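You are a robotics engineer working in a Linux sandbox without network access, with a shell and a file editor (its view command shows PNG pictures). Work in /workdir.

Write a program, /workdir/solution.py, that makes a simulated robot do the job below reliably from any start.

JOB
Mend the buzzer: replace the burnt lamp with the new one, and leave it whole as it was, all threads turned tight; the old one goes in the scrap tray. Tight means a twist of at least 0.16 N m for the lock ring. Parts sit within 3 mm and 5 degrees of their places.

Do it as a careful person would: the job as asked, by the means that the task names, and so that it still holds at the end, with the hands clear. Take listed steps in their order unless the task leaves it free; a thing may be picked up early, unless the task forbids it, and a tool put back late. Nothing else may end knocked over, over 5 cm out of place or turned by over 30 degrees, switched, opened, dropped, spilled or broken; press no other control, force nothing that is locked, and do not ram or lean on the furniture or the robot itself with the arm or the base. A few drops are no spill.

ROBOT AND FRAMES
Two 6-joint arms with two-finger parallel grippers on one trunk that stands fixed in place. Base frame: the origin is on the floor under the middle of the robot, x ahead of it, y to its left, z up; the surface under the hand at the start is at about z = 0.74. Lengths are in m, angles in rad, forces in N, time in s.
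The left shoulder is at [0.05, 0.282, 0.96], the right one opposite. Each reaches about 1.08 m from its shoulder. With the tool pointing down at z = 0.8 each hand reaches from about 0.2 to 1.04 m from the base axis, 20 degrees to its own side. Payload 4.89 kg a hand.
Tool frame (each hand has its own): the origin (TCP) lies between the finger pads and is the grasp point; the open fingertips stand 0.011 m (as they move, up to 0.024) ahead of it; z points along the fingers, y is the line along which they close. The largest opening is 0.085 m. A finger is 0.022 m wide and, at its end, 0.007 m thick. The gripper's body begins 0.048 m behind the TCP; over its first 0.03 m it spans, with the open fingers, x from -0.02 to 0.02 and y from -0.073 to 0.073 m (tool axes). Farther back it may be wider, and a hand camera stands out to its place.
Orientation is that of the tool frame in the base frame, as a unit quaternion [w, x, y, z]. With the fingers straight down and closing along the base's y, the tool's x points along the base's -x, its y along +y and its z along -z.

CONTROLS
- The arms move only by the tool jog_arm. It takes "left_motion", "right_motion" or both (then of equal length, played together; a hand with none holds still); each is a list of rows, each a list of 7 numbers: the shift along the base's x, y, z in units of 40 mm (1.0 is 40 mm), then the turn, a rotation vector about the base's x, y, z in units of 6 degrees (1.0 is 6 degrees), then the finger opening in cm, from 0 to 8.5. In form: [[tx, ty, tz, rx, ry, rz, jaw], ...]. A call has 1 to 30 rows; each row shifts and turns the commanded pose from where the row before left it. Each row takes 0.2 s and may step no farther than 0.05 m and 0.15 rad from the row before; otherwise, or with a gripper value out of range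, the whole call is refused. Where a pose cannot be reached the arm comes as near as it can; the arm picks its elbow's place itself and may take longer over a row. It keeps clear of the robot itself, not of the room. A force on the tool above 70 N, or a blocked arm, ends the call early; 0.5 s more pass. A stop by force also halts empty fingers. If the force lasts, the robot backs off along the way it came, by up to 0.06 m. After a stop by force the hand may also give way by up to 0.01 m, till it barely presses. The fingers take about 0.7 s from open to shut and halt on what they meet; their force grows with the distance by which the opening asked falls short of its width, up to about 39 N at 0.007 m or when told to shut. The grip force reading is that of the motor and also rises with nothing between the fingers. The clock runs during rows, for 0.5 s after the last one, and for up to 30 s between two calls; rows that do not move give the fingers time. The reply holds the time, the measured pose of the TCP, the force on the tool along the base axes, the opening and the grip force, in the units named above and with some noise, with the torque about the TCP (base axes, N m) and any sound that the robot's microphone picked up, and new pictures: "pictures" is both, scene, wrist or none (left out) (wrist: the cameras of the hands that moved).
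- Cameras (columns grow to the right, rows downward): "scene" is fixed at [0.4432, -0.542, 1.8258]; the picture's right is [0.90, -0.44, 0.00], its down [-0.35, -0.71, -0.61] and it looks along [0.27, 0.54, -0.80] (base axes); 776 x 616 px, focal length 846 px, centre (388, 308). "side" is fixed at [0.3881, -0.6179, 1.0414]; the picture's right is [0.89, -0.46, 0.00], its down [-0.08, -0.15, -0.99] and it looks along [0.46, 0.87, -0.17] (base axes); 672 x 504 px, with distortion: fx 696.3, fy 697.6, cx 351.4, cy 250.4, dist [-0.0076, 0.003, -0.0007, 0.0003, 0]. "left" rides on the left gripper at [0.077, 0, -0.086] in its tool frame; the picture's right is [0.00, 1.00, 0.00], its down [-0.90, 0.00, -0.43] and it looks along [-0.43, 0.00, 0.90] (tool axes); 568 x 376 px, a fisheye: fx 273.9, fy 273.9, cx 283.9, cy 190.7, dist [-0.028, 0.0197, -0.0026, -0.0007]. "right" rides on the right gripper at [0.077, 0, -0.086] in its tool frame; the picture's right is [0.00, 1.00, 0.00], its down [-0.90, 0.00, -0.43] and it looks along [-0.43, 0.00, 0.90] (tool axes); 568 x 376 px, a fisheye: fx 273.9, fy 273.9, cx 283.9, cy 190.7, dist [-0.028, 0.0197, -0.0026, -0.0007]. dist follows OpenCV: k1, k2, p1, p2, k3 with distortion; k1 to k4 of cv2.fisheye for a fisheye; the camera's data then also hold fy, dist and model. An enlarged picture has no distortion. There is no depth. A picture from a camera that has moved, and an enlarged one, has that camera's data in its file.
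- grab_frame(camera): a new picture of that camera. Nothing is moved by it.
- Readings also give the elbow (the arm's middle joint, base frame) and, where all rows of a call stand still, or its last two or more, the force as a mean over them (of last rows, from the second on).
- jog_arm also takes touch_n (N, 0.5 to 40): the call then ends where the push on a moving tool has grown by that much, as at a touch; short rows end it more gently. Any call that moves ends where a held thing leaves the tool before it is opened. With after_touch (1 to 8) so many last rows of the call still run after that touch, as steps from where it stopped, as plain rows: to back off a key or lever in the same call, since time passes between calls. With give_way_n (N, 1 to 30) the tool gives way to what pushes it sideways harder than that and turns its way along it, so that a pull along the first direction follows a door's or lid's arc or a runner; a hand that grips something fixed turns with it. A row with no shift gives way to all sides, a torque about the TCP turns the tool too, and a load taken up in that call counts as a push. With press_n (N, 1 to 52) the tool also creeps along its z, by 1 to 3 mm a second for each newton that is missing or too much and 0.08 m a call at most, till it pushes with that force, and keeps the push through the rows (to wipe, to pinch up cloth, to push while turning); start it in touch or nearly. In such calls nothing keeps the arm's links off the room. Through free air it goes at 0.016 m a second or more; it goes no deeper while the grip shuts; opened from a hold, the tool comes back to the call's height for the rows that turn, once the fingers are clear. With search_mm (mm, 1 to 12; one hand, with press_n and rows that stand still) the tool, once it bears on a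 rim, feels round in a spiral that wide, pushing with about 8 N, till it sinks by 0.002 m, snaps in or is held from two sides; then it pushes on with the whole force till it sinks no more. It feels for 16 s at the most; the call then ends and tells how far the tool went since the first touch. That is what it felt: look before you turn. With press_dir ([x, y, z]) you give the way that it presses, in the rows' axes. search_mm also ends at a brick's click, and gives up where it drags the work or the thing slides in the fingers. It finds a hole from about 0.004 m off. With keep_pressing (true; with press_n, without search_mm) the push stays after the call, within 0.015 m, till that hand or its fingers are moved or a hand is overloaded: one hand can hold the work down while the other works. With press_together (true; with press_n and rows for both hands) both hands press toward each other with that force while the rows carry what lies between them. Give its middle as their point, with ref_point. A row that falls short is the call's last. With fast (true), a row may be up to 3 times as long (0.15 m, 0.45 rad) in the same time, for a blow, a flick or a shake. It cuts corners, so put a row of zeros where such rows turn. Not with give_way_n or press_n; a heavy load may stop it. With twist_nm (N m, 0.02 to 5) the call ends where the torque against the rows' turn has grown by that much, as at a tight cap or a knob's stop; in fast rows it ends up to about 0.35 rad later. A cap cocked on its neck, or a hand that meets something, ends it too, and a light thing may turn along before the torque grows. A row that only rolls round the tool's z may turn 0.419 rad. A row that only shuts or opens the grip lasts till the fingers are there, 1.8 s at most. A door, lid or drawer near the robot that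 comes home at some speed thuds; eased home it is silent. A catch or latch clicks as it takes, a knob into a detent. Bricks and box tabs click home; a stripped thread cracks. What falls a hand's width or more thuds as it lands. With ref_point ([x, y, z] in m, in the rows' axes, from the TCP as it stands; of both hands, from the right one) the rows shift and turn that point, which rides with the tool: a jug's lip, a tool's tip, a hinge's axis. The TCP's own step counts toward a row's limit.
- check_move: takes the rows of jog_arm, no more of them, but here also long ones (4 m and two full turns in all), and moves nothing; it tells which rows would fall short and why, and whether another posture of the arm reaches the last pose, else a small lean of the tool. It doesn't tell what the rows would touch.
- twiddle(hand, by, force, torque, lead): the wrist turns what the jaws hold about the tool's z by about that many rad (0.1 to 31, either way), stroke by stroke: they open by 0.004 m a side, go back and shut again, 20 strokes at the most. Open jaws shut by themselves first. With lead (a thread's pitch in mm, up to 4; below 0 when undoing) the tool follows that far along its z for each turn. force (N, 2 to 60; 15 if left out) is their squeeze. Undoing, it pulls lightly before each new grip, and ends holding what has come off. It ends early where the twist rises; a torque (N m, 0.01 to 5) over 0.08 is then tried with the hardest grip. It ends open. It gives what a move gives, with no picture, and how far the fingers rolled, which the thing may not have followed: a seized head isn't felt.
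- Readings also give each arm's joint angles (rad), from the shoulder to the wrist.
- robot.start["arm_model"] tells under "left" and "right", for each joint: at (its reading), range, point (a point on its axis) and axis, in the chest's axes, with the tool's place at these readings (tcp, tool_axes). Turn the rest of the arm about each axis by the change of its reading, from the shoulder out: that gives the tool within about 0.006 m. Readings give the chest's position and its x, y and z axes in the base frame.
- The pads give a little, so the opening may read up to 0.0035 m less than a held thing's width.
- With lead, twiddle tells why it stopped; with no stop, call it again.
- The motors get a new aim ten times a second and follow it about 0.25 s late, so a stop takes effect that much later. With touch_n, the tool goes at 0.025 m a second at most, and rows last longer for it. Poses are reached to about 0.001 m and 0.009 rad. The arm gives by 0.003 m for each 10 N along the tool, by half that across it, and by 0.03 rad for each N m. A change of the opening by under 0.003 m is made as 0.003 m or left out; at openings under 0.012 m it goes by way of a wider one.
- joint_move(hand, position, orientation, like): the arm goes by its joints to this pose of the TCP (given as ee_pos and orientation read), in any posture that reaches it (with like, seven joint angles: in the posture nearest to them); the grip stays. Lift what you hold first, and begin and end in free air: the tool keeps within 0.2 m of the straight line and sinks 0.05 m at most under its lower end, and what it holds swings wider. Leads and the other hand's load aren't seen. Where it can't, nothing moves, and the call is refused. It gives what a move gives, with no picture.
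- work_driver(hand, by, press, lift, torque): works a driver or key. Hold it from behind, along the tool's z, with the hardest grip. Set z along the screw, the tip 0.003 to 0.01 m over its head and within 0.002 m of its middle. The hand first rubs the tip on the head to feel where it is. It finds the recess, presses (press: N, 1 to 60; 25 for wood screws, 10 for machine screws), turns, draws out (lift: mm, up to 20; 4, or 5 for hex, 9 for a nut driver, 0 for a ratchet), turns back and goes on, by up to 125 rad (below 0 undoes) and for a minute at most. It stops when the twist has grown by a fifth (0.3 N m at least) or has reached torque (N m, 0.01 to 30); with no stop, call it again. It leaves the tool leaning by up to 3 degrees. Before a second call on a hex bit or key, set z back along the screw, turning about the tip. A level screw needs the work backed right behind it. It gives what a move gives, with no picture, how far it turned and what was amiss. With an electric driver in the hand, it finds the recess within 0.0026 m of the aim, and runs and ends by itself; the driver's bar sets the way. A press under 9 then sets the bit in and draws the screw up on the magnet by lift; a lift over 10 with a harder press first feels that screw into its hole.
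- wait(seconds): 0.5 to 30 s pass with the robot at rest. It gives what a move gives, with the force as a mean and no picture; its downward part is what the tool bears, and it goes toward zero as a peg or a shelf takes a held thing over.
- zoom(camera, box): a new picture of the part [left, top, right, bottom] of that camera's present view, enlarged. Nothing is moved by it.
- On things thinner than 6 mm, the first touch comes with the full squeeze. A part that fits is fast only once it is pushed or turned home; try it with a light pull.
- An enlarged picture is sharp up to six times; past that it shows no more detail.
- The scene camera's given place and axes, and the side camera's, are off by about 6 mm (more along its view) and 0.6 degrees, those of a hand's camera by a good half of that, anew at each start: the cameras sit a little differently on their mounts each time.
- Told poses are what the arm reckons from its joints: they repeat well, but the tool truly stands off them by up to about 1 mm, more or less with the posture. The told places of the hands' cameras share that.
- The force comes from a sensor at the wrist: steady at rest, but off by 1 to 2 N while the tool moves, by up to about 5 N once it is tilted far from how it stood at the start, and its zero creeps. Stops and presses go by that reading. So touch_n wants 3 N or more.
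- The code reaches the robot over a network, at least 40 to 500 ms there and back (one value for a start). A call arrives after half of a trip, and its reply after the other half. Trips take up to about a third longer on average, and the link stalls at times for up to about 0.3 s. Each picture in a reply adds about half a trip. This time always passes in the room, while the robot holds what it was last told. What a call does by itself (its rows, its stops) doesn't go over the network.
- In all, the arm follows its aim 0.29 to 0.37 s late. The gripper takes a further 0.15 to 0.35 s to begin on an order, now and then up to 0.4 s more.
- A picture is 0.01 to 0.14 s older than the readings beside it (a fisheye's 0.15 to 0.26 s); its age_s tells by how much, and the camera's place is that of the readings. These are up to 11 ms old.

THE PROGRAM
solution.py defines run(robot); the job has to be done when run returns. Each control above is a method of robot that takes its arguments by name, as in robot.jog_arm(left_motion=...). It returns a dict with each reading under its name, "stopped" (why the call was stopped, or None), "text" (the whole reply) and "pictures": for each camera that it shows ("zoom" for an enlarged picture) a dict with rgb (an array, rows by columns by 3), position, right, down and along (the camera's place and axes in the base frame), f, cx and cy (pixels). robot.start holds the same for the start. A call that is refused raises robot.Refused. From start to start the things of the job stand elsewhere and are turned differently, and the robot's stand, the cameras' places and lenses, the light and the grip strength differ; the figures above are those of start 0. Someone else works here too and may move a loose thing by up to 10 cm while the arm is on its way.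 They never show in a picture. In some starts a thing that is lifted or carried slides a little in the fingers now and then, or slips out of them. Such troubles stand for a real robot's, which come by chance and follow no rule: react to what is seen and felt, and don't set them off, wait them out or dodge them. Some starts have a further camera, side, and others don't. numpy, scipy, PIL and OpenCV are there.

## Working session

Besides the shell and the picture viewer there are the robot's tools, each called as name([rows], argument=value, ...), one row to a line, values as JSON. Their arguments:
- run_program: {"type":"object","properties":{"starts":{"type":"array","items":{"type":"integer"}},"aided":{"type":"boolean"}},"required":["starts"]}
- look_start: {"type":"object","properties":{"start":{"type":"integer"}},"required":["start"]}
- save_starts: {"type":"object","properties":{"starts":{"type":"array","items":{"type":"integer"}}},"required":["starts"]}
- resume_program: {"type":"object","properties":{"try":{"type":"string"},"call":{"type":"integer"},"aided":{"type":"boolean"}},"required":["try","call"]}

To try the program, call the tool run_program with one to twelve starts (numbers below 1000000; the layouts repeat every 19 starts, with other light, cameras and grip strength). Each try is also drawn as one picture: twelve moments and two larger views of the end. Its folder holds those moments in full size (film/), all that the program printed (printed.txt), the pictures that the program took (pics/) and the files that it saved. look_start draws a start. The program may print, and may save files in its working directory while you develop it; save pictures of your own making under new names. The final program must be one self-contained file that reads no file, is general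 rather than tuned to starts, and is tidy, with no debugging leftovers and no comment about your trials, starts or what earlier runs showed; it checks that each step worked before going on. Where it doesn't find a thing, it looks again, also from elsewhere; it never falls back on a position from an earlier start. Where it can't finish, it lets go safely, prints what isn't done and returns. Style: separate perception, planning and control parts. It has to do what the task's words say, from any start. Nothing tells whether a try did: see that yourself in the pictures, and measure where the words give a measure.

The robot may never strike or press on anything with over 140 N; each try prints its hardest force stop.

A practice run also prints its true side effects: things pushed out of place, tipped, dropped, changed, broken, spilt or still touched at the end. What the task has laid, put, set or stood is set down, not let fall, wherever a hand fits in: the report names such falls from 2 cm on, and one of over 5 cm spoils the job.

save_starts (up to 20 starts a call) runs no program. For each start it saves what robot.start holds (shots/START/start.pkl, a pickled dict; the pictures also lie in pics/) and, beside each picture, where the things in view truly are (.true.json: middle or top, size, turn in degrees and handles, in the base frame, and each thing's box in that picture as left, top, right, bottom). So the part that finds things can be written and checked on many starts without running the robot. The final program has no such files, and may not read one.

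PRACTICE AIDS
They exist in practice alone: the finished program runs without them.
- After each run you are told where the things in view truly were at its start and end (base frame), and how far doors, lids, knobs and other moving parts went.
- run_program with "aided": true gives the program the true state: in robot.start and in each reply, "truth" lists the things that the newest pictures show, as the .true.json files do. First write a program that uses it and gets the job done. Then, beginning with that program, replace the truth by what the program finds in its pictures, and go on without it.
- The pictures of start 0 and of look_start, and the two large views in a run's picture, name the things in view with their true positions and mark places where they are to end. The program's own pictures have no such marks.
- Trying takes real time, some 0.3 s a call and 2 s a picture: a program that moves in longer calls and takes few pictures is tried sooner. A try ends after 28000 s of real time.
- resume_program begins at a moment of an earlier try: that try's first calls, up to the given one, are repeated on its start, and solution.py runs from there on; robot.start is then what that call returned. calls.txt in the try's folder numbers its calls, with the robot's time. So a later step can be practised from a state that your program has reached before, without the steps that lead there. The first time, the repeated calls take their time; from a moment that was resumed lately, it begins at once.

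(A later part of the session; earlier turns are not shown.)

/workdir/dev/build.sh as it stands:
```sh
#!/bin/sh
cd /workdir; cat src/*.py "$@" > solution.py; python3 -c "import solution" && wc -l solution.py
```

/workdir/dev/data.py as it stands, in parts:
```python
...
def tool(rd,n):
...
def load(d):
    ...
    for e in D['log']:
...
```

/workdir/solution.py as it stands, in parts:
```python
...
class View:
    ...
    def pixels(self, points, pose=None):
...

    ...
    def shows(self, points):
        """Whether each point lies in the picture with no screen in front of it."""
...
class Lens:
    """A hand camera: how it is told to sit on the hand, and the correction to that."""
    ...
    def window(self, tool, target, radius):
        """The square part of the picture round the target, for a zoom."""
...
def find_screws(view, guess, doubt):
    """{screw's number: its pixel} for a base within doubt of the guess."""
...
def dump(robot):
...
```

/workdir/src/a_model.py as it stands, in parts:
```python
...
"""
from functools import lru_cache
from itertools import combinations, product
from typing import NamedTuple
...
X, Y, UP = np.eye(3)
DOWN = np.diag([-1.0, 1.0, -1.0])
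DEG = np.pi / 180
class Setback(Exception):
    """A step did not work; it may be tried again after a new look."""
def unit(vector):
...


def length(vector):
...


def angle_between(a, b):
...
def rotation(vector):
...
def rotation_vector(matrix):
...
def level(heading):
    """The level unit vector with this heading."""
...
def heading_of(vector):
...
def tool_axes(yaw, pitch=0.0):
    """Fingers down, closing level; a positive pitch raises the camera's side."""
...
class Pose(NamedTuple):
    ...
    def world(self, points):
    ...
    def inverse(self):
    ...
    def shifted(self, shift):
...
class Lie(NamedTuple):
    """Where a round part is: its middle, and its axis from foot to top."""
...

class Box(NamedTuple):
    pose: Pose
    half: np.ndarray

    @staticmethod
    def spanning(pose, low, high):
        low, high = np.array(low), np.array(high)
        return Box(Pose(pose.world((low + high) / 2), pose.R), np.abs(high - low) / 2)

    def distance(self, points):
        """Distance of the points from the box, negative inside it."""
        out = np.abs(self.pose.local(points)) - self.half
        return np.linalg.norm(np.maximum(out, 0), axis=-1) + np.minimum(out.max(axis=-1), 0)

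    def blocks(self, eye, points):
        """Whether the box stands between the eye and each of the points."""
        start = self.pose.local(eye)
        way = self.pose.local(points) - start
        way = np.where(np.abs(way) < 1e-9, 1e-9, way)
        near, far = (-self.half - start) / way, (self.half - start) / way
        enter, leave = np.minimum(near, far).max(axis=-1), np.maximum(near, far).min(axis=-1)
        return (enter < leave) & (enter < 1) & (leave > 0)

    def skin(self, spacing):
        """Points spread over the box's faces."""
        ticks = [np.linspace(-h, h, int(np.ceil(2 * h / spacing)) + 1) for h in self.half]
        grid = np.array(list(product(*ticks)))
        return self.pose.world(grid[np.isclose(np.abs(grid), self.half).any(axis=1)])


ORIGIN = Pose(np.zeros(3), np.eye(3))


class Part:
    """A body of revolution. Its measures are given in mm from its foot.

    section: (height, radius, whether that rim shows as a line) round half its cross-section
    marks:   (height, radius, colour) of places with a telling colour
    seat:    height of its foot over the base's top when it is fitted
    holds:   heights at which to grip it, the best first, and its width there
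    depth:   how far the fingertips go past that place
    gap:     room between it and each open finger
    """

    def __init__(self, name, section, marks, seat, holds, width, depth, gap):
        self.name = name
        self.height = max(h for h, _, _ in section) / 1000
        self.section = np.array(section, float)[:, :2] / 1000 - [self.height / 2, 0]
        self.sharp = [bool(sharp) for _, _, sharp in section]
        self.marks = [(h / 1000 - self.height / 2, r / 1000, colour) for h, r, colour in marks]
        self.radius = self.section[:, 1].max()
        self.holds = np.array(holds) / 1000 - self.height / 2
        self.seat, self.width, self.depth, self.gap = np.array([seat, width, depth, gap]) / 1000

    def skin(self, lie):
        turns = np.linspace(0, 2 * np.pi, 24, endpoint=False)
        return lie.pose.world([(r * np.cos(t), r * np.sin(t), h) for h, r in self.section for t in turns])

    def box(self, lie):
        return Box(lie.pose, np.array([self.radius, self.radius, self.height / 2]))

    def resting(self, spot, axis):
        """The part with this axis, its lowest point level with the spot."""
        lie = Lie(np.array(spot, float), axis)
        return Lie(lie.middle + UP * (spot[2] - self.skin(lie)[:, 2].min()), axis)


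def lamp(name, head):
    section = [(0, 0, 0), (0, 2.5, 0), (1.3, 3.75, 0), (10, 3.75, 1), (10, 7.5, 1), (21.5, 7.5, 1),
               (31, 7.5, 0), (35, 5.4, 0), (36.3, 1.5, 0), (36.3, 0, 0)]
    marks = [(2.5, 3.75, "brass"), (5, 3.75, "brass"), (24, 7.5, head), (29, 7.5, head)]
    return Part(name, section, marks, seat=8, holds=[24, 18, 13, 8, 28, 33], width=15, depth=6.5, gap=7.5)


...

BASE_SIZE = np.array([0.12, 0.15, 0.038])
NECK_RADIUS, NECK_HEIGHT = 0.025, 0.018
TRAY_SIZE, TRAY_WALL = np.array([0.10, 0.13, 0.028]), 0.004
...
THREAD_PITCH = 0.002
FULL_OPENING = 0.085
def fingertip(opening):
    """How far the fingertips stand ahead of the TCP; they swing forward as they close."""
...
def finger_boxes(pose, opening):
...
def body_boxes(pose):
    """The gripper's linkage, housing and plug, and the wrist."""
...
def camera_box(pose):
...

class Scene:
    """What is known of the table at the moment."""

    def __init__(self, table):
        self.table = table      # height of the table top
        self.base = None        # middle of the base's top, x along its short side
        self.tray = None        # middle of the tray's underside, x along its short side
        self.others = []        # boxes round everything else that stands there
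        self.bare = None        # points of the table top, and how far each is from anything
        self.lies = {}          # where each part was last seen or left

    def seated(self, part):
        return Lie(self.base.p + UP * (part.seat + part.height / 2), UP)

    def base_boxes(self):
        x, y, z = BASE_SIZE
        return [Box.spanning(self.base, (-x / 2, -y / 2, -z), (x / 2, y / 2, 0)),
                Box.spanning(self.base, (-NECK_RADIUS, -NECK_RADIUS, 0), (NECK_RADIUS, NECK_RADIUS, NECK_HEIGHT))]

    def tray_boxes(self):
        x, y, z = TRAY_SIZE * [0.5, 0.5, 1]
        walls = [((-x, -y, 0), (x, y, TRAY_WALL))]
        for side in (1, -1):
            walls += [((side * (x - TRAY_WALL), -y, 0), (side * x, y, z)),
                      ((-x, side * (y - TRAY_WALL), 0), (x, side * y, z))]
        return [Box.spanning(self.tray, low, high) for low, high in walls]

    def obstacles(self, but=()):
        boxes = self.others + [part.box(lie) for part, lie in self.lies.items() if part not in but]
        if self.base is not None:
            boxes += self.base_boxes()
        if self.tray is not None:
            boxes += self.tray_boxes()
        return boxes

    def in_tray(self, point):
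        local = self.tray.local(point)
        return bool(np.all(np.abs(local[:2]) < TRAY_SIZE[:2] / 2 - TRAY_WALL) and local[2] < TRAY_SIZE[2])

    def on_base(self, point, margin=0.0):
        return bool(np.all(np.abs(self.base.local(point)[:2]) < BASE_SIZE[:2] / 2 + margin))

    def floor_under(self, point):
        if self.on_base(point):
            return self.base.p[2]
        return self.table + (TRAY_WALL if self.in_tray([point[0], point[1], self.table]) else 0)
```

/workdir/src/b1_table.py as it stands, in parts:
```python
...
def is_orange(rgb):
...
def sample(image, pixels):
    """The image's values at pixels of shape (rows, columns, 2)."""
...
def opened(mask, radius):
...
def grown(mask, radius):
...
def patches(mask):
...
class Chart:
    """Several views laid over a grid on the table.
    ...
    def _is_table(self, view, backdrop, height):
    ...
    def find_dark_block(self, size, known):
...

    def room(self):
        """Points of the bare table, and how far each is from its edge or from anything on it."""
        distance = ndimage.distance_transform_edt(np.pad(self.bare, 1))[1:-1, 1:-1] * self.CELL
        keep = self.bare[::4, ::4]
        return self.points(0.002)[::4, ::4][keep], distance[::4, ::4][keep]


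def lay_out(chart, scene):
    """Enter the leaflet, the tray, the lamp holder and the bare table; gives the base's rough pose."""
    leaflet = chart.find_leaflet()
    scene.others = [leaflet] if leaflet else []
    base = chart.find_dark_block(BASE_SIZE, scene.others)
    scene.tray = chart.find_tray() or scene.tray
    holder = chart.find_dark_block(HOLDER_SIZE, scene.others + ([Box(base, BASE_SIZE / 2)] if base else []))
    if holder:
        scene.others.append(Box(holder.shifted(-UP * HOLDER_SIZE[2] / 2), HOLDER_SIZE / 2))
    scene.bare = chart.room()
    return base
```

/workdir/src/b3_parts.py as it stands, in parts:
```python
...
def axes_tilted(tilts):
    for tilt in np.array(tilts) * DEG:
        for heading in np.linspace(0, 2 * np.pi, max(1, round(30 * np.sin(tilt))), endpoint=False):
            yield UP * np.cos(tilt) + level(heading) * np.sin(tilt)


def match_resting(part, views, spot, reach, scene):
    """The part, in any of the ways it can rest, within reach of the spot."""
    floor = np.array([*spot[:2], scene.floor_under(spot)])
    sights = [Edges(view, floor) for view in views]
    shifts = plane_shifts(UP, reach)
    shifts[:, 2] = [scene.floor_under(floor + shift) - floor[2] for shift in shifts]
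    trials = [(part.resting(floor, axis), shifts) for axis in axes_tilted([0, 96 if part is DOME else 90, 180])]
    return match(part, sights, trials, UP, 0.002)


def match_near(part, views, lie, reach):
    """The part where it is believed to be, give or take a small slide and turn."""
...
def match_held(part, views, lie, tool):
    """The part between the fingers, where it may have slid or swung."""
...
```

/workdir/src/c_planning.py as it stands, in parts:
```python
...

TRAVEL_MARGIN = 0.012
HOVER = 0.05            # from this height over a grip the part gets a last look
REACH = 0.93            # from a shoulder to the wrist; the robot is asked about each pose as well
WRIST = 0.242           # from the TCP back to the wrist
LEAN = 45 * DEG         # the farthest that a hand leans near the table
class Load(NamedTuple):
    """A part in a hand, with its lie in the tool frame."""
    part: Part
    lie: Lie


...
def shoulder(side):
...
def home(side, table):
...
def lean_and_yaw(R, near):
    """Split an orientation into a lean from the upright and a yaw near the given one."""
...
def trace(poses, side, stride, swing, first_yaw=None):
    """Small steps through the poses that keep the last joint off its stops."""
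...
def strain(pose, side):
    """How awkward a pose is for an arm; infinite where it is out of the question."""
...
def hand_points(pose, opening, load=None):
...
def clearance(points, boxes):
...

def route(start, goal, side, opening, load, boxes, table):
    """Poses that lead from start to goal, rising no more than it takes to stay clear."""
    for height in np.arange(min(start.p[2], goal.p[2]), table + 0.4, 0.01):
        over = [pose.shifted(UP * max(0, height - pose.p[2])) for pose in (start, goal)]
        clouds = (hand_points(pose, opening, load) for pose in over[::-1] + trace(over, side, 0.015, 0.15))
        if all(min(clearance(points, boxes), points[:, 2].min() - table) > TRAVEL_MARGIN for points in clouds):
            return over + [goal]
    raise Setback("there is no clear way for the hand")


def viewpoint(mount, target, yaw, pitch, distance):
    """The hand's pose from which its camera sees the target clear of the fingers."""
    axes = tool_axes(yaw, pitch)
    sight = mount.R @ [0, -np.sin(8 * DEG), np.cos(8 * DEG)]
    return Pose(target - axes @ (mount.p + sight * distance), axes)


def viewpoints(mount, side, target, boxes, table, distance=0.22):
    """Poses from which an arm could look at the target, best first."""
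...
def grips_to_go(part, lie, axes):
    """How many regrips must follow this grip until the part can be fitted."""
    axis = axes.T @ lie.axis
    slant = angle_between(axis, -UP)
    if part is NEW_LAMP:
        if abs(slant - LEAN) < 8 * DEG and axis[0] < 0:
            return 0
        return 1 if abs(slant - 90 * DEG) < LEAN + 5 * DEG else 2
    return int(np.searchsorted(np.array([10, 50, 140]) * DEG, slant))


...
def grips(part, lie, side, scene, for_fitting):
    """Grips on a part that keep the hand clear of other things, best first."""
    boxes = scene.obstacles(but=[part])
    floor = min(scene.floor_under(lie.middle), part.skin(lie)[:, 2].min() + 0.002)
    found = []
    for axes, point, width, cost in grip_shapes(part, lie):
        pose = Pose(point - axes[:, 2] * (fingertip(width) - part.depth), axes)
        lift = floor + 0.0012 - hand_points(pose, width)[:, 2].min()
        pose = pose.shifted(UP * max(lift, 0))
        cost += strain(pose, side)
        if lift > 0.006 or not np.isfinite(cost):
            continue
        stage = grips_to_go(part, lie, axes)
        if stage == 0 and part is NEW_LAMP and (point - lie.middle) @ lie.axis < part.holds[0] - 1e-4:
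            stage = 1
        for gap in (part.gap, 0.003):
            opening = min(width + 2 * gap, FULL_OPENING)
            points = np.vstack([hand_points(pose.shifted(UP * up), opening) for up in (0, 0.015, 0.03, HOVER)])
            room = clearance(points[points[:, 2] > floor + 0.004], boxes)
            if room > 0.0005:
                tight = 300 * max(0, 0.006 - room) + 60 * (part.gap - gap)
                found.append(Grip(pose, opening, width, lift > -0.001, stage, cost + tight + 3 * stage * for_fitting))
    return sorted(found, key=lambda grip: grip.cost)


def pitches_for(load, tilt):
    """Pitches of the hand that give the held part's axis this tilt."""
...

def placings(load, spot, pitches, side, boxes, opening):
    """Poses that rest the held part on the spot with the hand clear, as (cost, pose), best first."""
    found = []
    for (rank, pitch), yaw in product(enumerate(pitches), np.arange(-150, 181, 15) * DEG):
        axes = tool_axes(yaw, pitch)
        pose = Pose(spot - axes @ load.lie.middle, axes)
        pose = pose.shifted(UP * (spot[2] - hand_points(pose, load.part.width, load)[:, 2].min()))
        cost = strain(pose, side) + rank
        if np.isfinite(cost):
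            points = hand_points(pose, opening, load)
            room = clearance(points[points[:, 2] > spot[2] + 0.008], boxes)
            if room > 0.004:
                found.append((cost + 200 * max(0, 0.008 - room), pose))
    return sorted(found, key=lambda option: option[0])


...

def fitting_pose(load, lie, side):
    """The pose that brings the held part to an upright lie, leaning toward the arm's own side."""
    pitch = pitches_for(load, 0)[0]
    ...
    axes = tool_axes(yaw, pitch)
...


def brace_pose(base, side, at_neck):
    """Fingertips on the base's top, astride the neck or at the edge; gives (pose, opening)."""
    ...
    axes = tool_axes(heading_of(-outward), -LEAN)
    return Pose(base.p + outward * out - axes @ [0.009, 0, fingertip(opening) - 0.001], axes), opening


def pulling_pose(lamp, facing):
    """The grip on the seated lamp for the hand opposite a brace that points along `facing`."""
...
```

```bash
cd /workdir && cat dev/lib0.py dev/e6.py dev/e7.py dev/e8.py dev/e13.py dev/e14.py
```

```text
import numpy as np, pickle
from PIL import Image
from scipy.spatial.transform import Rotation as Rot
np.set_printoptions(precision=4,suppress=True,linewidth=160)
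DOWN=np.diag([-1.,1.,-1.])
def Rz(a): return Rot.from_rotvec([0,0,a]).as_matrix()
def Ry(a): return Rot.from_rotvec([0,a,0]).as_matrix()
def Rx(a): return Rot.from_rotvec([a,0,0]).as_matrix()
def q2R(q): return Rot.from_quat([q[1],q[2],q[3],q[0]]).as_matrix()
class H:
    def __init__(s,robot,name):
        s.r=robot;s.n=name;s.last=robot.start if name+'_ee_pos' in robot.start else robot.wait(seconds=0.5);s.jaw=8.5 if s.last[name+'_grasp_force']<5 and s.last[name+'_gripper_width']>0.083 else (0 if s.last[name+'_grasp_force']>5 else s.last[name+'_gripper_width']*100)
    @property
    def p(s): return np.array(s.last[s.n+'_ee_pos'])
    @property
    def R(s): return q2R(s.last[s.n+'_orientation'])
    def show(s,tag,r=None):
        r=r or s.last;n=s.n
        rv=Rot.from_matrix(q2R(r[n+'_orientation'])@DOWN.T).as_rotvec()
        extra=[l for l in r['text'].split('\n') if not l.startswith(('left_','right_','chest','time','truth','stopped','left j','right j'))]
        print(f"[{tag}] t={r['time']} p={r[n+'_ee_pos']} rv={np.degrees(rv).round(1)} F={r[n+'_force']} T={r[n+'_torque']} w={r[n+'_gripper_width']} g={r[n+'_grasp_force']} q7={r[n+'_joint angles'][-1]} stop={str(r['stopped'])[:70]} {extra}")
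    def rows(s,rows,tag='',**kw):
        r=s.r.jog_arm(**{s.n+'_motion':[[float(x) for x in w] for w in rows]},**kw);s.last=r;s.show(tag);return r
    def go(s,p=None,R=None,jaw=None,step=0.04,astep=0.14,tag='',**kw):
        if jaw is not None: s.jaw=jaw
        d=np.zeros(3) if p is None else np.array(p)-s.p
        rv=np.zeros(3) if R is None else Rot.from_matrix(R@s.R.T).as_rotvec()
        n=int(max(1,np.ceil(np.linalg.norm(d)/step),np.ceil(np.linalg.norm(rv)/astep)))
        row=list(d/n/0.04)+list(np.degrees(rv)/n/6)+[s.jaw]
        while n>0:
            r=s.rows([row]*min(n,30),tag,**kw);n-=30
            if r['stopped']:break
        return r
    def by(s,d,**kw): return s.go(s.p+np.array(d),**kw)
    def grip(s,jaw,tag='grip',**kw):
        s.jaw=jaw;return s.rows([[0]*6+[jaw]]*2,tag,**kw)
    def tw(s,**kw):
        r=s.r.twiddle(hand=s.n,**kw);s.last=r;s.show('tw '+str(kw));return r
def snap(robot,cam,name,box=None):
    if box is None:
        r=robot.grab_frame(camera=cam);p=r['pictures'][cam]
    else:
        r=robot.zoom(camera=cam,box=[float(b) for b in box]);p=r['pictures']['zoom']
    Image.fromarray(p['rgb']).save(name+'.png');pickle.dump(p,open(name+'.pkl','wb'))
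    return r
def truth(r): return {t['name']:t for t in r.get('truth',[])}
def ptruth(r,names=None):
    for n,t in truth(r).items():
        if names is None or n in names: print('   ',n,t.get('centre'),t.get('size'),t.get('yaw'),t.get('tilt'),t.get('foot_top_z'))
def proj(p,X):
    d=np.array(X,float)-p['position'];v=np.array([d@p['right'],d@p['down'],d@p['along']])
    if p.get('model')=='fisheye':
        r=np.hypot(v[0],v[1]);t=np.arctan2(r,v[2]);k=p['dist'];td=t*(1+k[0]*t**2+k[1]*t**4+k[2]*t**6+k[3]*t**8)
        return np.array([p['cx']+p['f']*td*v[0]/r,p['cy']+p['fy']*td*v[1]/r])
    return np.array([p['cx']+p['f']*v[0]/v[2],p['cy']+p['f']*v[1]/v[2]])
def zoomat(robot,cam,name,X,half=50):
    p=robot.grab_frame(camera=cam)['pictures'][cam];u,v=proj(p,X)
    H_,W_=p["rgb"].shape[:2];u=np.clip(u,half,W_-half);v=np.clip(v,half,H_-half)
    return snap(robot,cam,name,[u-half,v-half,u+half,v+half])
def run(robot):
    h=H(robot,'right');L=H(robot,'left')
    c=np.array([0.785,0,0])
    b=np.radians(45);bl=np.radians(30)
    RH=Rx(b)@Rz(np.pi/2)@DOWN
    RL=Rx(-bl)@Rz(-np.pi/2)@DOWN
    h.go([0.785,-0.03,0.88],Rz(np.pi/2)@DOWN,jaw=6.6,tag='turn')
    tip=np.array([0.785,-0.003,0.78])
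    p=tip-RH@np.array([0.011,0,0.018])
    h.go(p+[0,0,0.06],RH,tag='lean')
    h.go(p+[0,0,0.008],RH,tag='near')
    h.go(p+[0,0,-0.008],RH,step=0.002,touch_n=5,tag='touch')
    h.rows([[0]*6+[h.jaw]]*8,tag='press',press_n=30,press_dir=[0,0,-1],keep_pressing=True)
    ptruth(snap(robot,'side','hold',[280,220,520,420]),['buzzer base'])
    snap(robot,'right','hold_w')
    g=np.array([0.785,0,0.810])-RL@np.array([0,0,0.014])
    L.last=h.last
    L.go(g-RL[:,2]*0.08,RL,jaw=3.0,tag='Lpre')
    snap(robot,'left','pre_w')
    L.go(g,RL,step=0.01,touch_n=6,tag='Lin')
    h.show('h',L.last)
    snap(robot,'scene','both',[300,250,560,460])
    L.grip(0)
    snap(robot,'left','grip_w')
    for k in range(14):
        r=L.rows([[0,0,0.002/0.04,0,0,0,0]]+[[0]*7]*2,tag='pull')
        print('      right F',r['right_force'],r['right_ee_pos'])
        if abs(r['left_force'][2])>45:break
    ptruth(snap(robot,'scene','pulled',[300,250,560,460]),['burnt lamp','buzzer base'])
    snap(robot,'left','pulled_w')
    snap(robot,'right','pulled_r',[224,170,344,290])
def run(robot):
    h=H(robot,'right');L=H(robot,'left');L.jaw=0;h.jaw=6.6
    RL=L.R
    L.by([0,0.04,0.03],tag='away')
    h.last=L.last
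    h.by([0,-0.02,0.08],tag='hup')
    h.go([0.7,-0.2,0.9],Rz(np.pi/2)@DOWN,jaw=3.0,tag='hup')
    L.last=h.last
    R2=Rx(np.radians(25))@Rz(-np.pi/2)@DOWN
    L.go([0.75,0.24,0.83],R2,tag='tray')
    L.go([0.75,0.24,0.78],R2,tag='tray')
    L.go([0.75,0.24,0.75],R2,step=0.002,touch_n=3,tag='tray')
    ptruth(snap(robot,'side','intray',[240,270,360,380]),['burnt lamp'])
    L.grip(3.0)
    L.by([0,0,0.1])
    ptruth(snap(robot,'left','intray2'),['burnt lamp'])
    L.go([0.6,0.3,0.95],DOWN)
    h.last=L.last
    r=snap(robot,'right','x');n=truth(r)['new lamp']
    c=np.array(n['centre']);yaw=np.radians(n['yaw']);u=np.array([np.cos(yaw),np.sin(yaw),0])
    # tool x = head direction
    R=Rz(yaw)@DOWN
    g=c-u*0.005
    h.go([g[0],g[1],0.83],R,jaw=3.0,tag='overlamp')
    snap(robot,'right','lamp_z',[234,150,334,230])
    h.go([g[0],g[1],0.775],R,tag='dn')
    h.go([g[0],g[1],0.755],R,step=0.002,touch_n=4,tag='touch')
    h.by([0,0,0.001])
    h.grip(0)
    h.by([0,0,0.03])
    ptruth(snap(robot,'right','lamp_held',[224,200,344,320]),['new lamp'])
    h.go([0.85,-0.13,0.82],R)
    Rs=Rz(-np.pi/2)@DOWN
    h.go([0.58,-0.25,0.82],Rs,tag='stage')
    h.go([0.58,-0.25,0.772],Rs,tag='stage')
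    h.go([0.58,-0.25,0.755],Rs,step=0.002,touch_n=4,tag='touch')
    h.grip(2.4)
    ptruth(snap(robot,'right','staged',[224,200,344,320]),['new lamp'])
    h.by([0,0,0.05])
    robot.wait(seconds=3)
    ptruth(snap(robot,'right','staged2'),['new lamp'])
def run(robot):
    h=H(robot,'right');L=H(robot,'left')
    c=np.array([0.581,-0.255,0.7475]);u=np.array([0,-1.,0])
    R=Rx(-np.pi/4)@Rz(np.pi/2)@DOWN
    h.go([0.58,-0.25,0.85],Rz(0)@DOWN,jaw=3.0)
    h.go([0.58,-0.25,0.85],Rz(np.pi/2)@DOWN)
    g=c+u*(0.0125-0.01825-0.0094)+[0,0,0.0165]
    h.go(g+[0,0,0.05],R,tag='pre')
    zoomat(robot,'right','pre',c)
    h.go(g+[0,0,0.01],R,tag='pre')
    h.go(g-[0,0,0.006],R,step=0.002,touch_n=4,tag='touch')
    h.by([0,0,0.0007])
    h.grip(0)
    tcp=h.p;Rg=h.R
    lam=Rg.T@(c-tcp);print('lamp in tool',lam)
    h.by([0,0,0.03])
    ptruth(snap(robot,'right','held',[224,180,344,300]),['new lamp'])
    h.go([0.62,-0.2,0.86],R)
    RI=Rx(np.pi/4)@Rz(np.pi/2)@DOWN
    s=np.array([0.785,0,0.796])
    p=s+[0,0,0.01825+0.008]-RI@lam
    h.go(p+[0,0,0.03],RI,tag='over')
    h.go(p,RI,tag='over')
    ptruth(snap(robot,'right','over',[224,180,344,300]),['new lamp'])
    L.last=h.last
    L.go([0.69,0.08,0.87],Rz(-0.7)@DOWN,jaw=8.5,tag='look')
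    snap(robot,'left','look')
    zoomat(robot,'left','lookz',s+[0,0,0.015],30)
    zoomat(robot,'scene','scn',s+[0,0,0.015],40)
    h.last=L.last
    for k in range(10):
        r=h.rows([[0,0,-0.002/0.04,0,0,0,0]]+[[0]*7]*2,tag='in')
        if abs(r['right_force'][2])>35:break
    ptruth(zoomat(robot,'left','in',s+[0,0,0.015],30),['new lamp'])
def run(robot):
    h=H(robot,'right');L=H(robot,'left')
    def tr(r):
        t=truth(r);print('      ring',t['lock ring']['yaw'],t['lock ring']['centre'],'base',t['buzzer base']['yaw'],t['buzzer base']['centre'])
    h.grip(7.4)
    h.go([0.785,0,0.805],Rz(np.radians(135))@DOWN)
    L.last=h.last
    RH=Rx(-np.radians(45))@Rz(-np.pi/2)@DOWN
    p=np.array([0.785,0.064,0.78])-RH@np.array([0.011,0,0.013])
    L.go([0.7,0.3,0.9],Rz(-np.pi/2)@DOWN,jaw=8.0)
    L.go(p+[0,0.06,0.05],RH);L.go(p+[0,0,0.008],RH,step=0.02)
    L.go(p-[0,0,0.008],RH,step=0.002,touch_n=5,tag='touch')
    L.rows([[0]*6+[L.jaw]]*8,tag='press',press_n=20,press_dir=[0,0,-1],keep_pressing=True)
    snap(robot,'side','hold',[280,220,520,420])
    h.last=L.last
    h.grip(5.7);tr(h.last)
    for k in range(4):
        r=h.rows([[0,0,0,0,0,-0.25,h.jaw]]*30,tag='slow',twist_nm=0.08);tr(r)
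        if r['stopped']:break
    for k in range(10):
        r=h.rows([[0,0,0,0,0,-0.05,h.jaw]]*2+[[0]*6+[h.jaw]]*2,tag='step');tr(r)
        if r['right_torque'][2]>0.33:break
    for k in range(3): r=robot.wait(seconds=0.5);print('      rest',r['right_torque'],r['left_force'])
    h.grip(7.0);h.grip(5.7)
    for k in range(14):
        r=h.rows([[0,0,0,0,0,0.05,h.jaw]]*2+[[0]*6+[h.jaw]]*2,tag='undo');tr(r)
def run(robot):
    h=H(robot,'right');L=H(robot,'left');L.jaw=8.0;h.jaw=5.7
    def tr(r):
        t=truth(r);print('      ring',t['lock ring']['yaw'],t['lock ring']['centre'],'base',t['buzzer base']['yaw'],t['buzzer base']['centre'])
    for tq in (0.16,0.22,0.3,0.4):
        h.grip(7.2);h.go([0.785,0,0.805],Rz(np.radians(90))@DOWN)
        r=h.tw(by=0.6,force=25,torque=tq,lead=2);print('      STOP',r['stopped']);tr(r)
    h.grip(7.2);h.go([0.785,0,0.805],Rz(np.radians(90))@DOWN)
    h.grip(0)
    for k in range(22):
        r=h.rows([[0,0,0,0,0,-0.1,h.jaw]]*2+[[0]*6+[h.jaw]]*2,tag='step');tr(r)
```

View /workdir/start0/pics/000_scene.png

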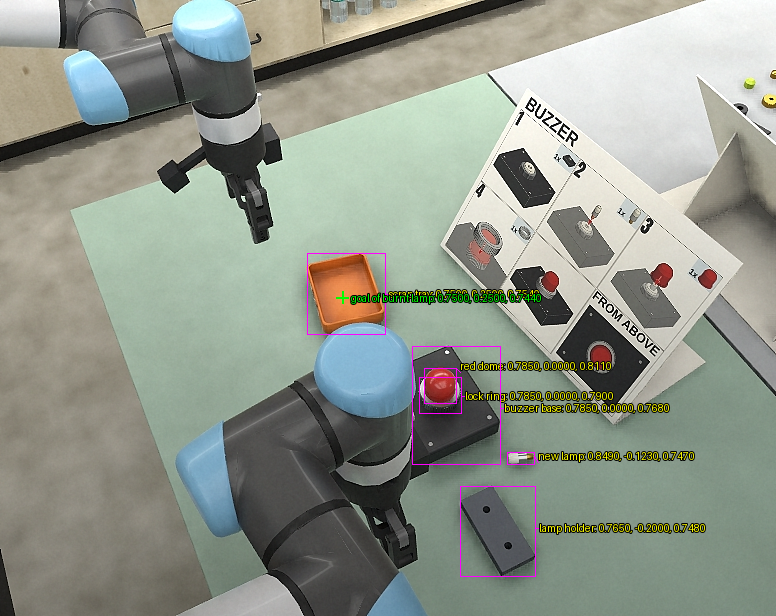

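```bash
cd /workdir && python3 - <<'E'
import json,glob
for n in range(19):
    T={}
    for f in sorted(glob.glob(f'shots/{n}/pics/*.true.json')):
        d=json.load(open(f))
        L=d if isinstance(d,list) else d.get('things',d)
        for t in L: T[t['name']]=t
    if n==0:
        for t in T.values(): print(t)
    g=lambda k:(T[k]['centre'][:2],T[k].get('yaw')) if k in T else None
    print(n,'base',g('buzzer base'),'lamp',g('new lamp'),'holder',g('lamp holder'),'tray',g('scrap tray'),'leaf',g('leaflet'))
E
cat runs/013_start0/calls.txt | head -40
```

```text
{'name': 'red dome', 'centre': [0.785, 0.0, 0.811], 'size': [0.049, 0.049, 0.042], 'yaw': -90.0, 'tilt': 0, 'foot_top_z': [0.79, 0.832], 'box': [394, 330, 434, 368]}
{'name': 'new lamp', 'centre': [0.849, -0.123, 0.747], 'size': [0.015, 0.015, 0.036], 'yaw': -22.0, 'tilt': 90, 'foot_top_z': [0.74, 0.755], 'box': [516, 429, 554, 446]}
{'name': 'lock ring', 'centre': [0.785, 0.0, 0.79], 'size': [0.06, 0.06, 0.017], 'yaw': -90.0, 'tilt': 0, 'foot_top_z': [0.781, 0.798], 'box': [387, 357, 441, 387]}
{'name': 'buzz scrap', 'top': [0.75, 0.25, 0.744], 'size': [0.122, 0.092], 'yaw': -101.0}
{'name': 'scrap tray', 'centre': [0.75, 0.25, 0.754], 'size': [0.13, 0.1, 0.028], 'yaw': -101.0, 'tilt': 0, 'foot_top_z': [0.74, 0.768], 'box': [253, 321, 340, 371]}
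{'name': 'lamp holder', 'centre': [0.765, -0.2, 0.748], 'size': [0.11, 0.05, 0.016], 'yaw': -90.0, 'tilt': 0, 'foot_top_z': [0.74, 0.756], 'box': [458, 451, 593, 516]}
{'name': 'buzzer base', 'centre': [0.785, 0.0, 0.768], 'size': [0.15, 0.12, 0.056], 'yaw': -90.0, 'tilt': 0, 'foot_top_z': [0.74, 0.796], 'box': [336, 360, 499, 446]}
0 base ([0.785, 0.0], -90.0) lamp ([0.849, -0.123], -22.0) holder ([0.765, -0.2], -90.0) tray ([0.75, 0.25], -101.0) leaf None
1 base ([0.735, -0.05], -90.0) lamp ([0.842, -0.113], -164.0) holder ([0.715, -0.25], -90.0) tray ([0.744, 0.149], -63.0) leaf None
2 base ([0.735, 0.0], -90.0) lamp ([0.618, 0.058], 51.0) holder ([0.715, -0.2], -90.0) tray ([0.744, 0.198], -104.0) leaf None
3 base ([0.735, 0.0], -90.0) lamp ([0.761, -0.264], 1.0) holder ([0.715, -0.2], -90.0) tray ([0.625, 0.206], -70.0) leaf ([0.96, -0.128], -79.0)
4 base ([0.785, 0.0], -90.0) lamp ([0.874, -0.011], 82.0) holder ([0.765, -0.2], -90.0) tray ([0.829, 0.174], -96.0) leaf None
5 base ([0.735, -0.05], -90.0) lamp ([0.6, -0.086], 76.0) holder ([0.715, -0.25], -90.0) tray ([0.635, 0.165], -68.0) leaf None
6 base ([0.785, -0.05], -90.0) lamp ([0.885, -0.184], -127.0) holder ([0.765, -0.25], -90.0) tray None leaf None
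7 base None lamp ([0.688, -0.057], -11.0) holder ([0.765, -0.15], -90.0) tray ([0.783, 0.301], -118.0) leaf None
8 base ([0.785, 0.05], -90.0) lamp ([0.579, -0.147], 92.0) holder ([0.765, -0.15], -90.0) tray ([0.82, 0.274], -62.0) leaf ([1.035, 0.168], -95.0)
9 base ([0.785, -0.05], -90.0) lamp ([0.617, -0.141], -126.0) holder ([0.664, -0.161], -87.0) tray ([0.707, 0.191], -60.0) leaf None
10 base ([0.735, 0.05], -90.0) lamp ([0.643, -0.11], -101.0) holder ([0.602, -0.048], -81.0) tray ([0.649, 0.229], -118.0) leaf None
11 base ([0.785, 0.05], -90.0) lamp ([0.809, -0.262], -91.0) holder ([0.765, -0.15], -90.0) tray ([0.786, 0.264], -100.0) leaf ([0.978, 0.07], -89.0)
12 base ([0.785, -0.1], -90.0) lamp ([0.648, -0.179], -149.0) holder ([0.765, -0.3], -90.0) tray ([0.841, 0.066], -93.0) leaf None
13 base ([0.735, 0.0], -90.0) lamp ([0.864, -0.057], 100.0) holder ([0.715, -0.2], -90.0) tray ([0.757, 0.172], -102.0) leaf None
14 base ([0.735, 0.0], -90.0) lamp ([0.853, -0.212], -89.0) holder ([0.715, -0.2], -90.0) tray ([0.811, 0.243], -103.0) leaf None
15 base ([0.735, 0.0], -90.0) lamp ([0.6, -0.201], 92.0) holder ([0.715, -0.2], -90.0) tray ([0.729, 0.229], -113.0) leaf None
16 base ([0.785, 0.05], -90.0) lamp ([0.827, -0.25], 90.0) holder ([0.765, -0.15], -90.0) tray ([0.807, 0.249], -105.0) leaf None
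17 base None lamp ([0.826, -0.211], 147.0) holder ([0.765, -0.25], -90.0) tray ([0.715, 0.178], -87.0) leaf None
18 base ([0.735, -0.05], -90.0) lamp ([0.575, -0.214], 173.0) holder ([0.617, -0.243], -84.0) tray ([0.765, 0.156], -122.0) leaf None
1 1.5 s jog_arm
2 3.9 s jog_arm
3 4.0 s grab_frame
4 4.2 s zoom
5 6.2 s jog_arm
6 6.3 s zoom
7 8.2 s jog_arm
8 8.3 s zoom
9 8.6 s grab_frame
10 15.3 s twiddle
11 15.4 s zoom
12 84.9 s twiddle
13 109.3 s twiddle
14 109.4 s zoom
15 128.7 s twiddle
16 128.8 s zoom
17 132.1 s jog_arm
18 136.3 s jog_arm
19 136.4 s grab_frame
20 137.9 s jog_arm
21 139.9 s jog_arm
22 141.4 s jog_arm
23 142.8 s jog_arm
24 142.9 s grab_frame
25 144.8 s jog_arm
26 144.9 s zoom
27 146.3 s jog_arm
28 148.0 s jog_arm
29 149.0 s jog_arm
30 149.9 s jog_arm
31 150.9 s jog_arm
32 153.6 s jog_arm
33 153.7 s grab_frame
34 153.9 s zoom
35 155.9 s jog_arm
36 157.5 s jog_arm
37 160.1 s jog_arm
38 161.7 s jog_arm
39 163.2 s jog_arm
40 165.0 s jog_arm
```

```bash
cd /workdir && python3 - <<'E'
import re
def sub(f,a,b,n=1):
    s=open(f).read()
    assert s.count(a)>=1,(f,a)
    open(f,'w').write(s.replace(a,b) if n==0 else s.replace(a,b,n))
A='src/a_model.py'
s=open(A).read()
i=s.index('class Box(NamedTuple):');j=s.index('ORIGIN = Pose')
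s=s[:i]+'''class Box(NamedTuple):
    pose: Pose
    half: np.ndarray

    @classmethod
    def spanning(cls, pose, low, high):
        low, high = np.array(low), np.array(high)
        return cls(Pose(pose.world((low + high) / 2), pose.R), np.abs(high - low) / 2)

    def padded(self, margin):
        return type(self)(self.pose, self.half + margin)

    def _beyond(self, local):
        return np.abs(local) - self.half

    def _crossings(self, start, way):
        """Where lines enter and leave the room between each pair of faces."""
        near, far = (-self.half - start) / way, (self.half - start) / way
        return np.minimum(near, far), np.maximum(near, far)

    def distance(self, points):
        """Distance of the points from the body, negative inside it."""
        out = self._beyond(self.pose.local(points))
        return np.linalg.norm(np.maximum(out, 0), axis=-1) + np.minimum(out.max(axis=-1), 0)

    def blocks(self, eye, points):
        """Whether the body stands between the eye and each of the points."""
        start = self.pose.local(eye)
        way = self.pose.local(points) - start
        enter, leave = self._crossings(start, np.where(np.abs(way) < 1e-9, 1e-9, way))
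        enter, leave = enter.max(axis=-1), leave.min(axis=-1)
        return (enter < leave) & (enter < 0.995) & (leave > 0)

    def skin(self, spacing):
        """Points spread over the box's faces."""
        ticks = [np.linspace(-h, h, int(np.ceil(2 * h / spacing)) + 1) for h in self.half]
        grid = np.array(list(product(*ticks)))
        return self.pose.world(grid[np.isclose(np.abs(grid), self.half).any(axis=1)])


class Drum(Box):
    """The cylinder round a box's z that just fits into it."""

    def _beyond(self, local):
        return np.stack([np.hypot(local[..., 0], local[..., 1]), np.abs(local[..., 2])], axis=-1) - self.half[1:]

    def _crossings(self, start, way):
        enter, leave = Box._crossings(self, start, way)
        speed = np.sum(way[..., :2] ** 2, axis=-1)
        middle = -(way[..., :2] @ start[:2]) / speed
        half = np.sqrt(np.maximum(middle ** 2 - (start[:2] @ start[:2] - self.half[0] ** 2) / speed, 0))
        enter[..., 0], leave[..., 0] = middle - half, middle + half
        return enter, leave


'''+s[j:]
i=s.index('class Part:');j=s.index('BASE_SIZE =')
s=s[:i]+'''class Part:
    """A body of revolution. Its measures are given in mm from its foot.

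    section: (height, radius, whether that rim shows as a line) round half its cross-section
    marks:   (height, radius, colour) of places with a telling colour
    rests:   the tilts at which it stays on a table, in degrees, the handiest first
    seat:    height of its foot over the base's top when it is fitted
    proud:   how much higher it sits before it is pressed or screwed home
    holds:   heights at which to grip it, the best first, and its width there
    depth:   how far the fingertips go past that place
    gap:     room between it and each open finger
    """

    def __init__(self, name, section, marks, rests, seat, proud, holds, width, depth, gap):
        self.name = name
        self.height = max(h for h, _, _ in section) / 1000
        self.section = np.array(section, float)[:, :2] / 1000 - [self.height / 2, 0]
        self.sharp = [bool(sharp) for _, _, sharp in section]
        self.marks = [(h / 1000 - self.height / 2, r / 1000, colour) for h, r, colour in marks]
        self.radius = self.section[:, 1].max()
        self.rests = np.array(rests) * DEG
        self.holds = np.array(holds) / 1000 - self.height / 2
        self.seat, self.proud, self.width, self.depth, self.gap = np.array([seat, proud, width, depth, gap]) / 1000

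    def skin(self, lie):
        turns = np.linspace(0, 2 * np.pi, 24, endpoint=False)
        return lie.pose.world([(r * np.cos(t), r * np.sin(t), h) for h, r in self.section for t in turns])

    def box(self, lie):
        return Drum(lie.pose, np.array([self.radius, self.radius, self.height / 2]))

    def resting(self, spot, axis):
        """The part with this axis, its lowest point level with the spot."""
        lie = Lie(np.array(spot, float), axis)
        return Lie(lie.middle + UP * (spot[2] - self.skin(lie)[:, 2].min()), axis)


def lamp(name, head):
    section = [(0, 0, 0), (0, 2.5, 0), (1.3, 3.75, 0), (10, 3.75, 1), (10, 7.5, 1), (21.5, 7.5, 1),
               (31, 7.5, 0), (35, 5.4, 0), (36.3, 1.5, 0), (36.3, 0, 0)]
    marks = [(2.5, 3.75, "brass"), (5, 3.75, "brass"), (24, 7.5, head), (29, 7.5, head)]
    return Part(name, section, marks, rests=[90], seat=8, proud=1,
                holds=[24, 18, 13, 8, 28, 33], width=15, depth=6.5, gap=7.5)


NEW_LAMP, OLD_LAMP = lamp("new lamp", "white"), lamp("burnt lamp", "black")
DOME = Part("red dome",
            [(0, 18.5, 1), (0, 24.5, 1), (3, 24.5, 1), (3, 21.5, 1), (30, 21.5, 0), (38, 17, 0), (42, 9, 0),
             (42, 0, 0), (39, 0, 0), (30, 18.5, 0)],
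            [(8, 21.5, "red"), (18, 21.5, "red"), (28, 21.5, "red"), (40, 13, "red"), (0, 21.5, "red")],
            rests=[0, 96, 180], seat=12, proud=0, holds=[24], width=43, depth=13, gap=11)
RING = Part("lock ring",
            [(0, 25, 1), (0, 29.6, 1), (15.3, 29.6, 0), (17, 28.3, 0), (17, 22.4, 1), (12, 22.4, 1), (12, 25, 0)],
            [], rests=[0, 90, 180], seat=3, proud=6, holds=[8.5], width=60, depth=5, gap=10)
PARTS = (RING, DOME, OLD_LAMP, NEW_LAMP)

TABLE_HEIGHT = 0.74     # roughly; it is measured before anything is touched
'''+s[j:]
i=s.index('class Scene:')
s=s[:i]+'''class Scene:
    """What is known of the table at the moment."""

    def __init__(self):
        self.table = TABLE_HEIGHT
        self.base = None        # middle of the base's top, x along its short side
        self.tray = None        # middle of the tray's underside, x along its short side
        self.others = []        # boxes round everything else that stands there
        self.bare = None        # points of the table top, and how far each is from anything
        self.fitted = {RING, DOME, OLD_LAMP}    # the parts that sit on the base's neck
        self.lies = {}          # where each loose part was last seen or left
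        self.lost = {}          # where each missing part was last known to be

    def forget(self, part):
        self.fitted.discard(part)
        self.lies.pop(part, None)
        self.lost.pop(part, None)

    def note(self, part, lie):
        self.forget(part)
        self.lies[part] = lie

    def note_fitted(self, part):
        self.forget(part)
        self.fitted.add(part)

    def note_lost(self, part, place):
        self.forget(part)
        self.lost[part] = place

    def seated(self, part, proud=False):
        return Lie(self.base.p + UP * (part.seat + proud * part.proud + part.height / 2), UP)

    def summit(self):
        """The height of the buzzer's highest point."""
        return self.base.p[2] + max([NECK_HEIGHT] + [part.seat + part.height for part in self.fitted])

    def base_boxes(self):
        x, y, z = BASE_SIZE
        drums = [(NECK_RADIUS, DOME.seat), (SPIGOT_RADIUS, NECK_HEIGHT)]
        return ([Box.spanning(self.base, (-x / 2, -y / 2, -z), (x / 2, y / 2, 0))]
                + [Drum.spanning(self.base, (-r, -r, 0), (r, r, top)) for r, top in drums])

    def tray_boxes(self):
        x, y, z = TRAY_SIZE * [0.5, 0.5, 1]
        walls = [((-x, -y, 0), (x, y, TRAY_WALL))]
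        for side in (1, -1):
            walls += [((side * (x - TRAY_WALL), -y, 0), (side * x, y, z)),
                      ((-x, side * (y - TRAY_WALL), 0), (x, side * y, z))]
        return [Box.spanning(self.tray, low, high) for low, high in walls]

    def obstacles(self, but=None):
        boxes = self.others + [part.box(lie) for part, lie in self.lies.items() if part is not but]
        if self.base is not None:
            boxes += self.base_boxes()
            boxes += [part.box(self.seated(part)) for part in PARTS if part in self.fitted and part is not but]
        if self.tray is not None:
            boxes += self.tray_boxes()
        return boxes

    def in_tray(self, point):
        local = self.tray.local(point)
        return bool(np.all(np.abs(local[:2]) < TRAY_SIZE[:2] / 2 - TRAY_WALL) and local[2] < TRAY_SIZE[2])

    def on_base(self, point):
        return bool(np.all(np.abs(self.base.local(point)[:2]) < BASE_SIZE[:2] / 2))

    def floor_under(self, point):
        if self.on_base(point):
            return self.base.p[2]
        return self.table + (TRAY_WALL if self.in_tray([point[0], point[1], self.table]) else 0)
'''
s=s.replace("NECK_RADIUS, NECK_HEIGHT = 0.025, 0.018","NECK_RADIUS, SPIGOT_RADIUS, NECK_HEIGHT = 0.025, 0.018, 0.018")
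open(A,'w').write(s)

T='src/b1_table.py'
sub(T,'''    def room(self):''','''    def find_strays(self, known):
        """Places where something lies on the table that none of the known boxes accounts for."""
        height = 0.008
        top = max(patches(self.bare), key=np.sum)
        outline = cv2.convexHull(np.argwhere(top)[:, ::-1].astype(np.int32))
        inside = ~grown(cv2.fillConvexPoly(np.ones(top.shape, np.uint8), outline, 0) > 0, 3)
        seen, cleared = np.zeros((2, *top.shape), bool)
        for view, shown, backdrop in zip(self.views, self.shown, self.backdrops):
            plain = self._is_table(view, backdrop, height)
            odd = shown & inside & ~plain
            odd[odd] = ~np.any([box.padded(0.003).blocks(view.pose.p, self.points(height)[odd]) for box in known], axis=0)
            seen |= odd
            cleared |= shown & plain
        strays = opened(seen & ~cleared, 1)
        return [self.points(0)[patch].mean(axis=0) for patch in patches(grown(strays, 4))]

    def room(self):''')
sub(T,'''    base = chart.find_dark_block(BASE_SIZE, scene.others)
''','''    base = chart.find_dark_block(BASE_SIZE, scene.others) or scene.base
''')
open(T,'a').write('''

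def tray_share(view, tray):
    """How much of the tray's floor and rim shows orange where it is believed to be."""
    floor = [(x, y, TRAY_WALL) for x in np.linspace(-0.035, 0.035, 8) for y in np.linspace(-0.05, 0.05, 11)]
    points = tray.world(floor)
    points = points[view.shows(points)]
    return float(is_orange(sample(view.rgb, view.pixels(points)[None])).mean()) if len(points) > 10 else 0.0
''')

P='src/b3_parts.py'
sub(P,'''    for tilt in np.array(tilts) * DEG:
''','''    for tilt in tilts:
''')
sub(P,'''axes_tilted([0, 96 if part is DOME else 90, 180])]''','''axes_tilted(part.rests)]''')

C='src/c_planning.py'
sub(C,"boxes = scene.obstacles(but=[part])","boxes = scene.obstacles(but=part)")
sub(C,"if lift > 0.006 or","if lift > 0.008 or")
sub(C,"np.array([10, 50, 140]) * DEG","np.array([10, 54, 140]) * DEG")
sub(C,"axes @ [0.009, 0, fingertip(opening) - 0.001]","axes @ [0.011, 0, fingertip(opening)]")
s=open(C).read()
i=s.index('def route(');j=s.index('def viewpoint(')
s=s[:i]+'''def route(start, goal, side, opening, load, boxes, table):
    """Poses that lead from start to goal clear of the boxes, or None. A load is carried low."""
    floor = table + (CARRY_HEIGHT if load else TRAVEL_HEIGHT) - TRAVEL_MARGIN
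    for height in np.arange(min(start.p[2], goal.p[2]), table + 0.45, 0.005):
        over = [pose.shifted(UP * max(0, height - pose.p[2])) for pose in (start, goal)]
        clouds = (hand_points(pose, opening, load) for pose in over[::-1] + trace(over, side, 0.015, 0.15))
        if all(min(clearance(points, boxes), points[:, 2].min() - floor) > TRAVEL_MARGIN for points in clouds):
            return over + [goal]
    return None


'''+s[j:]
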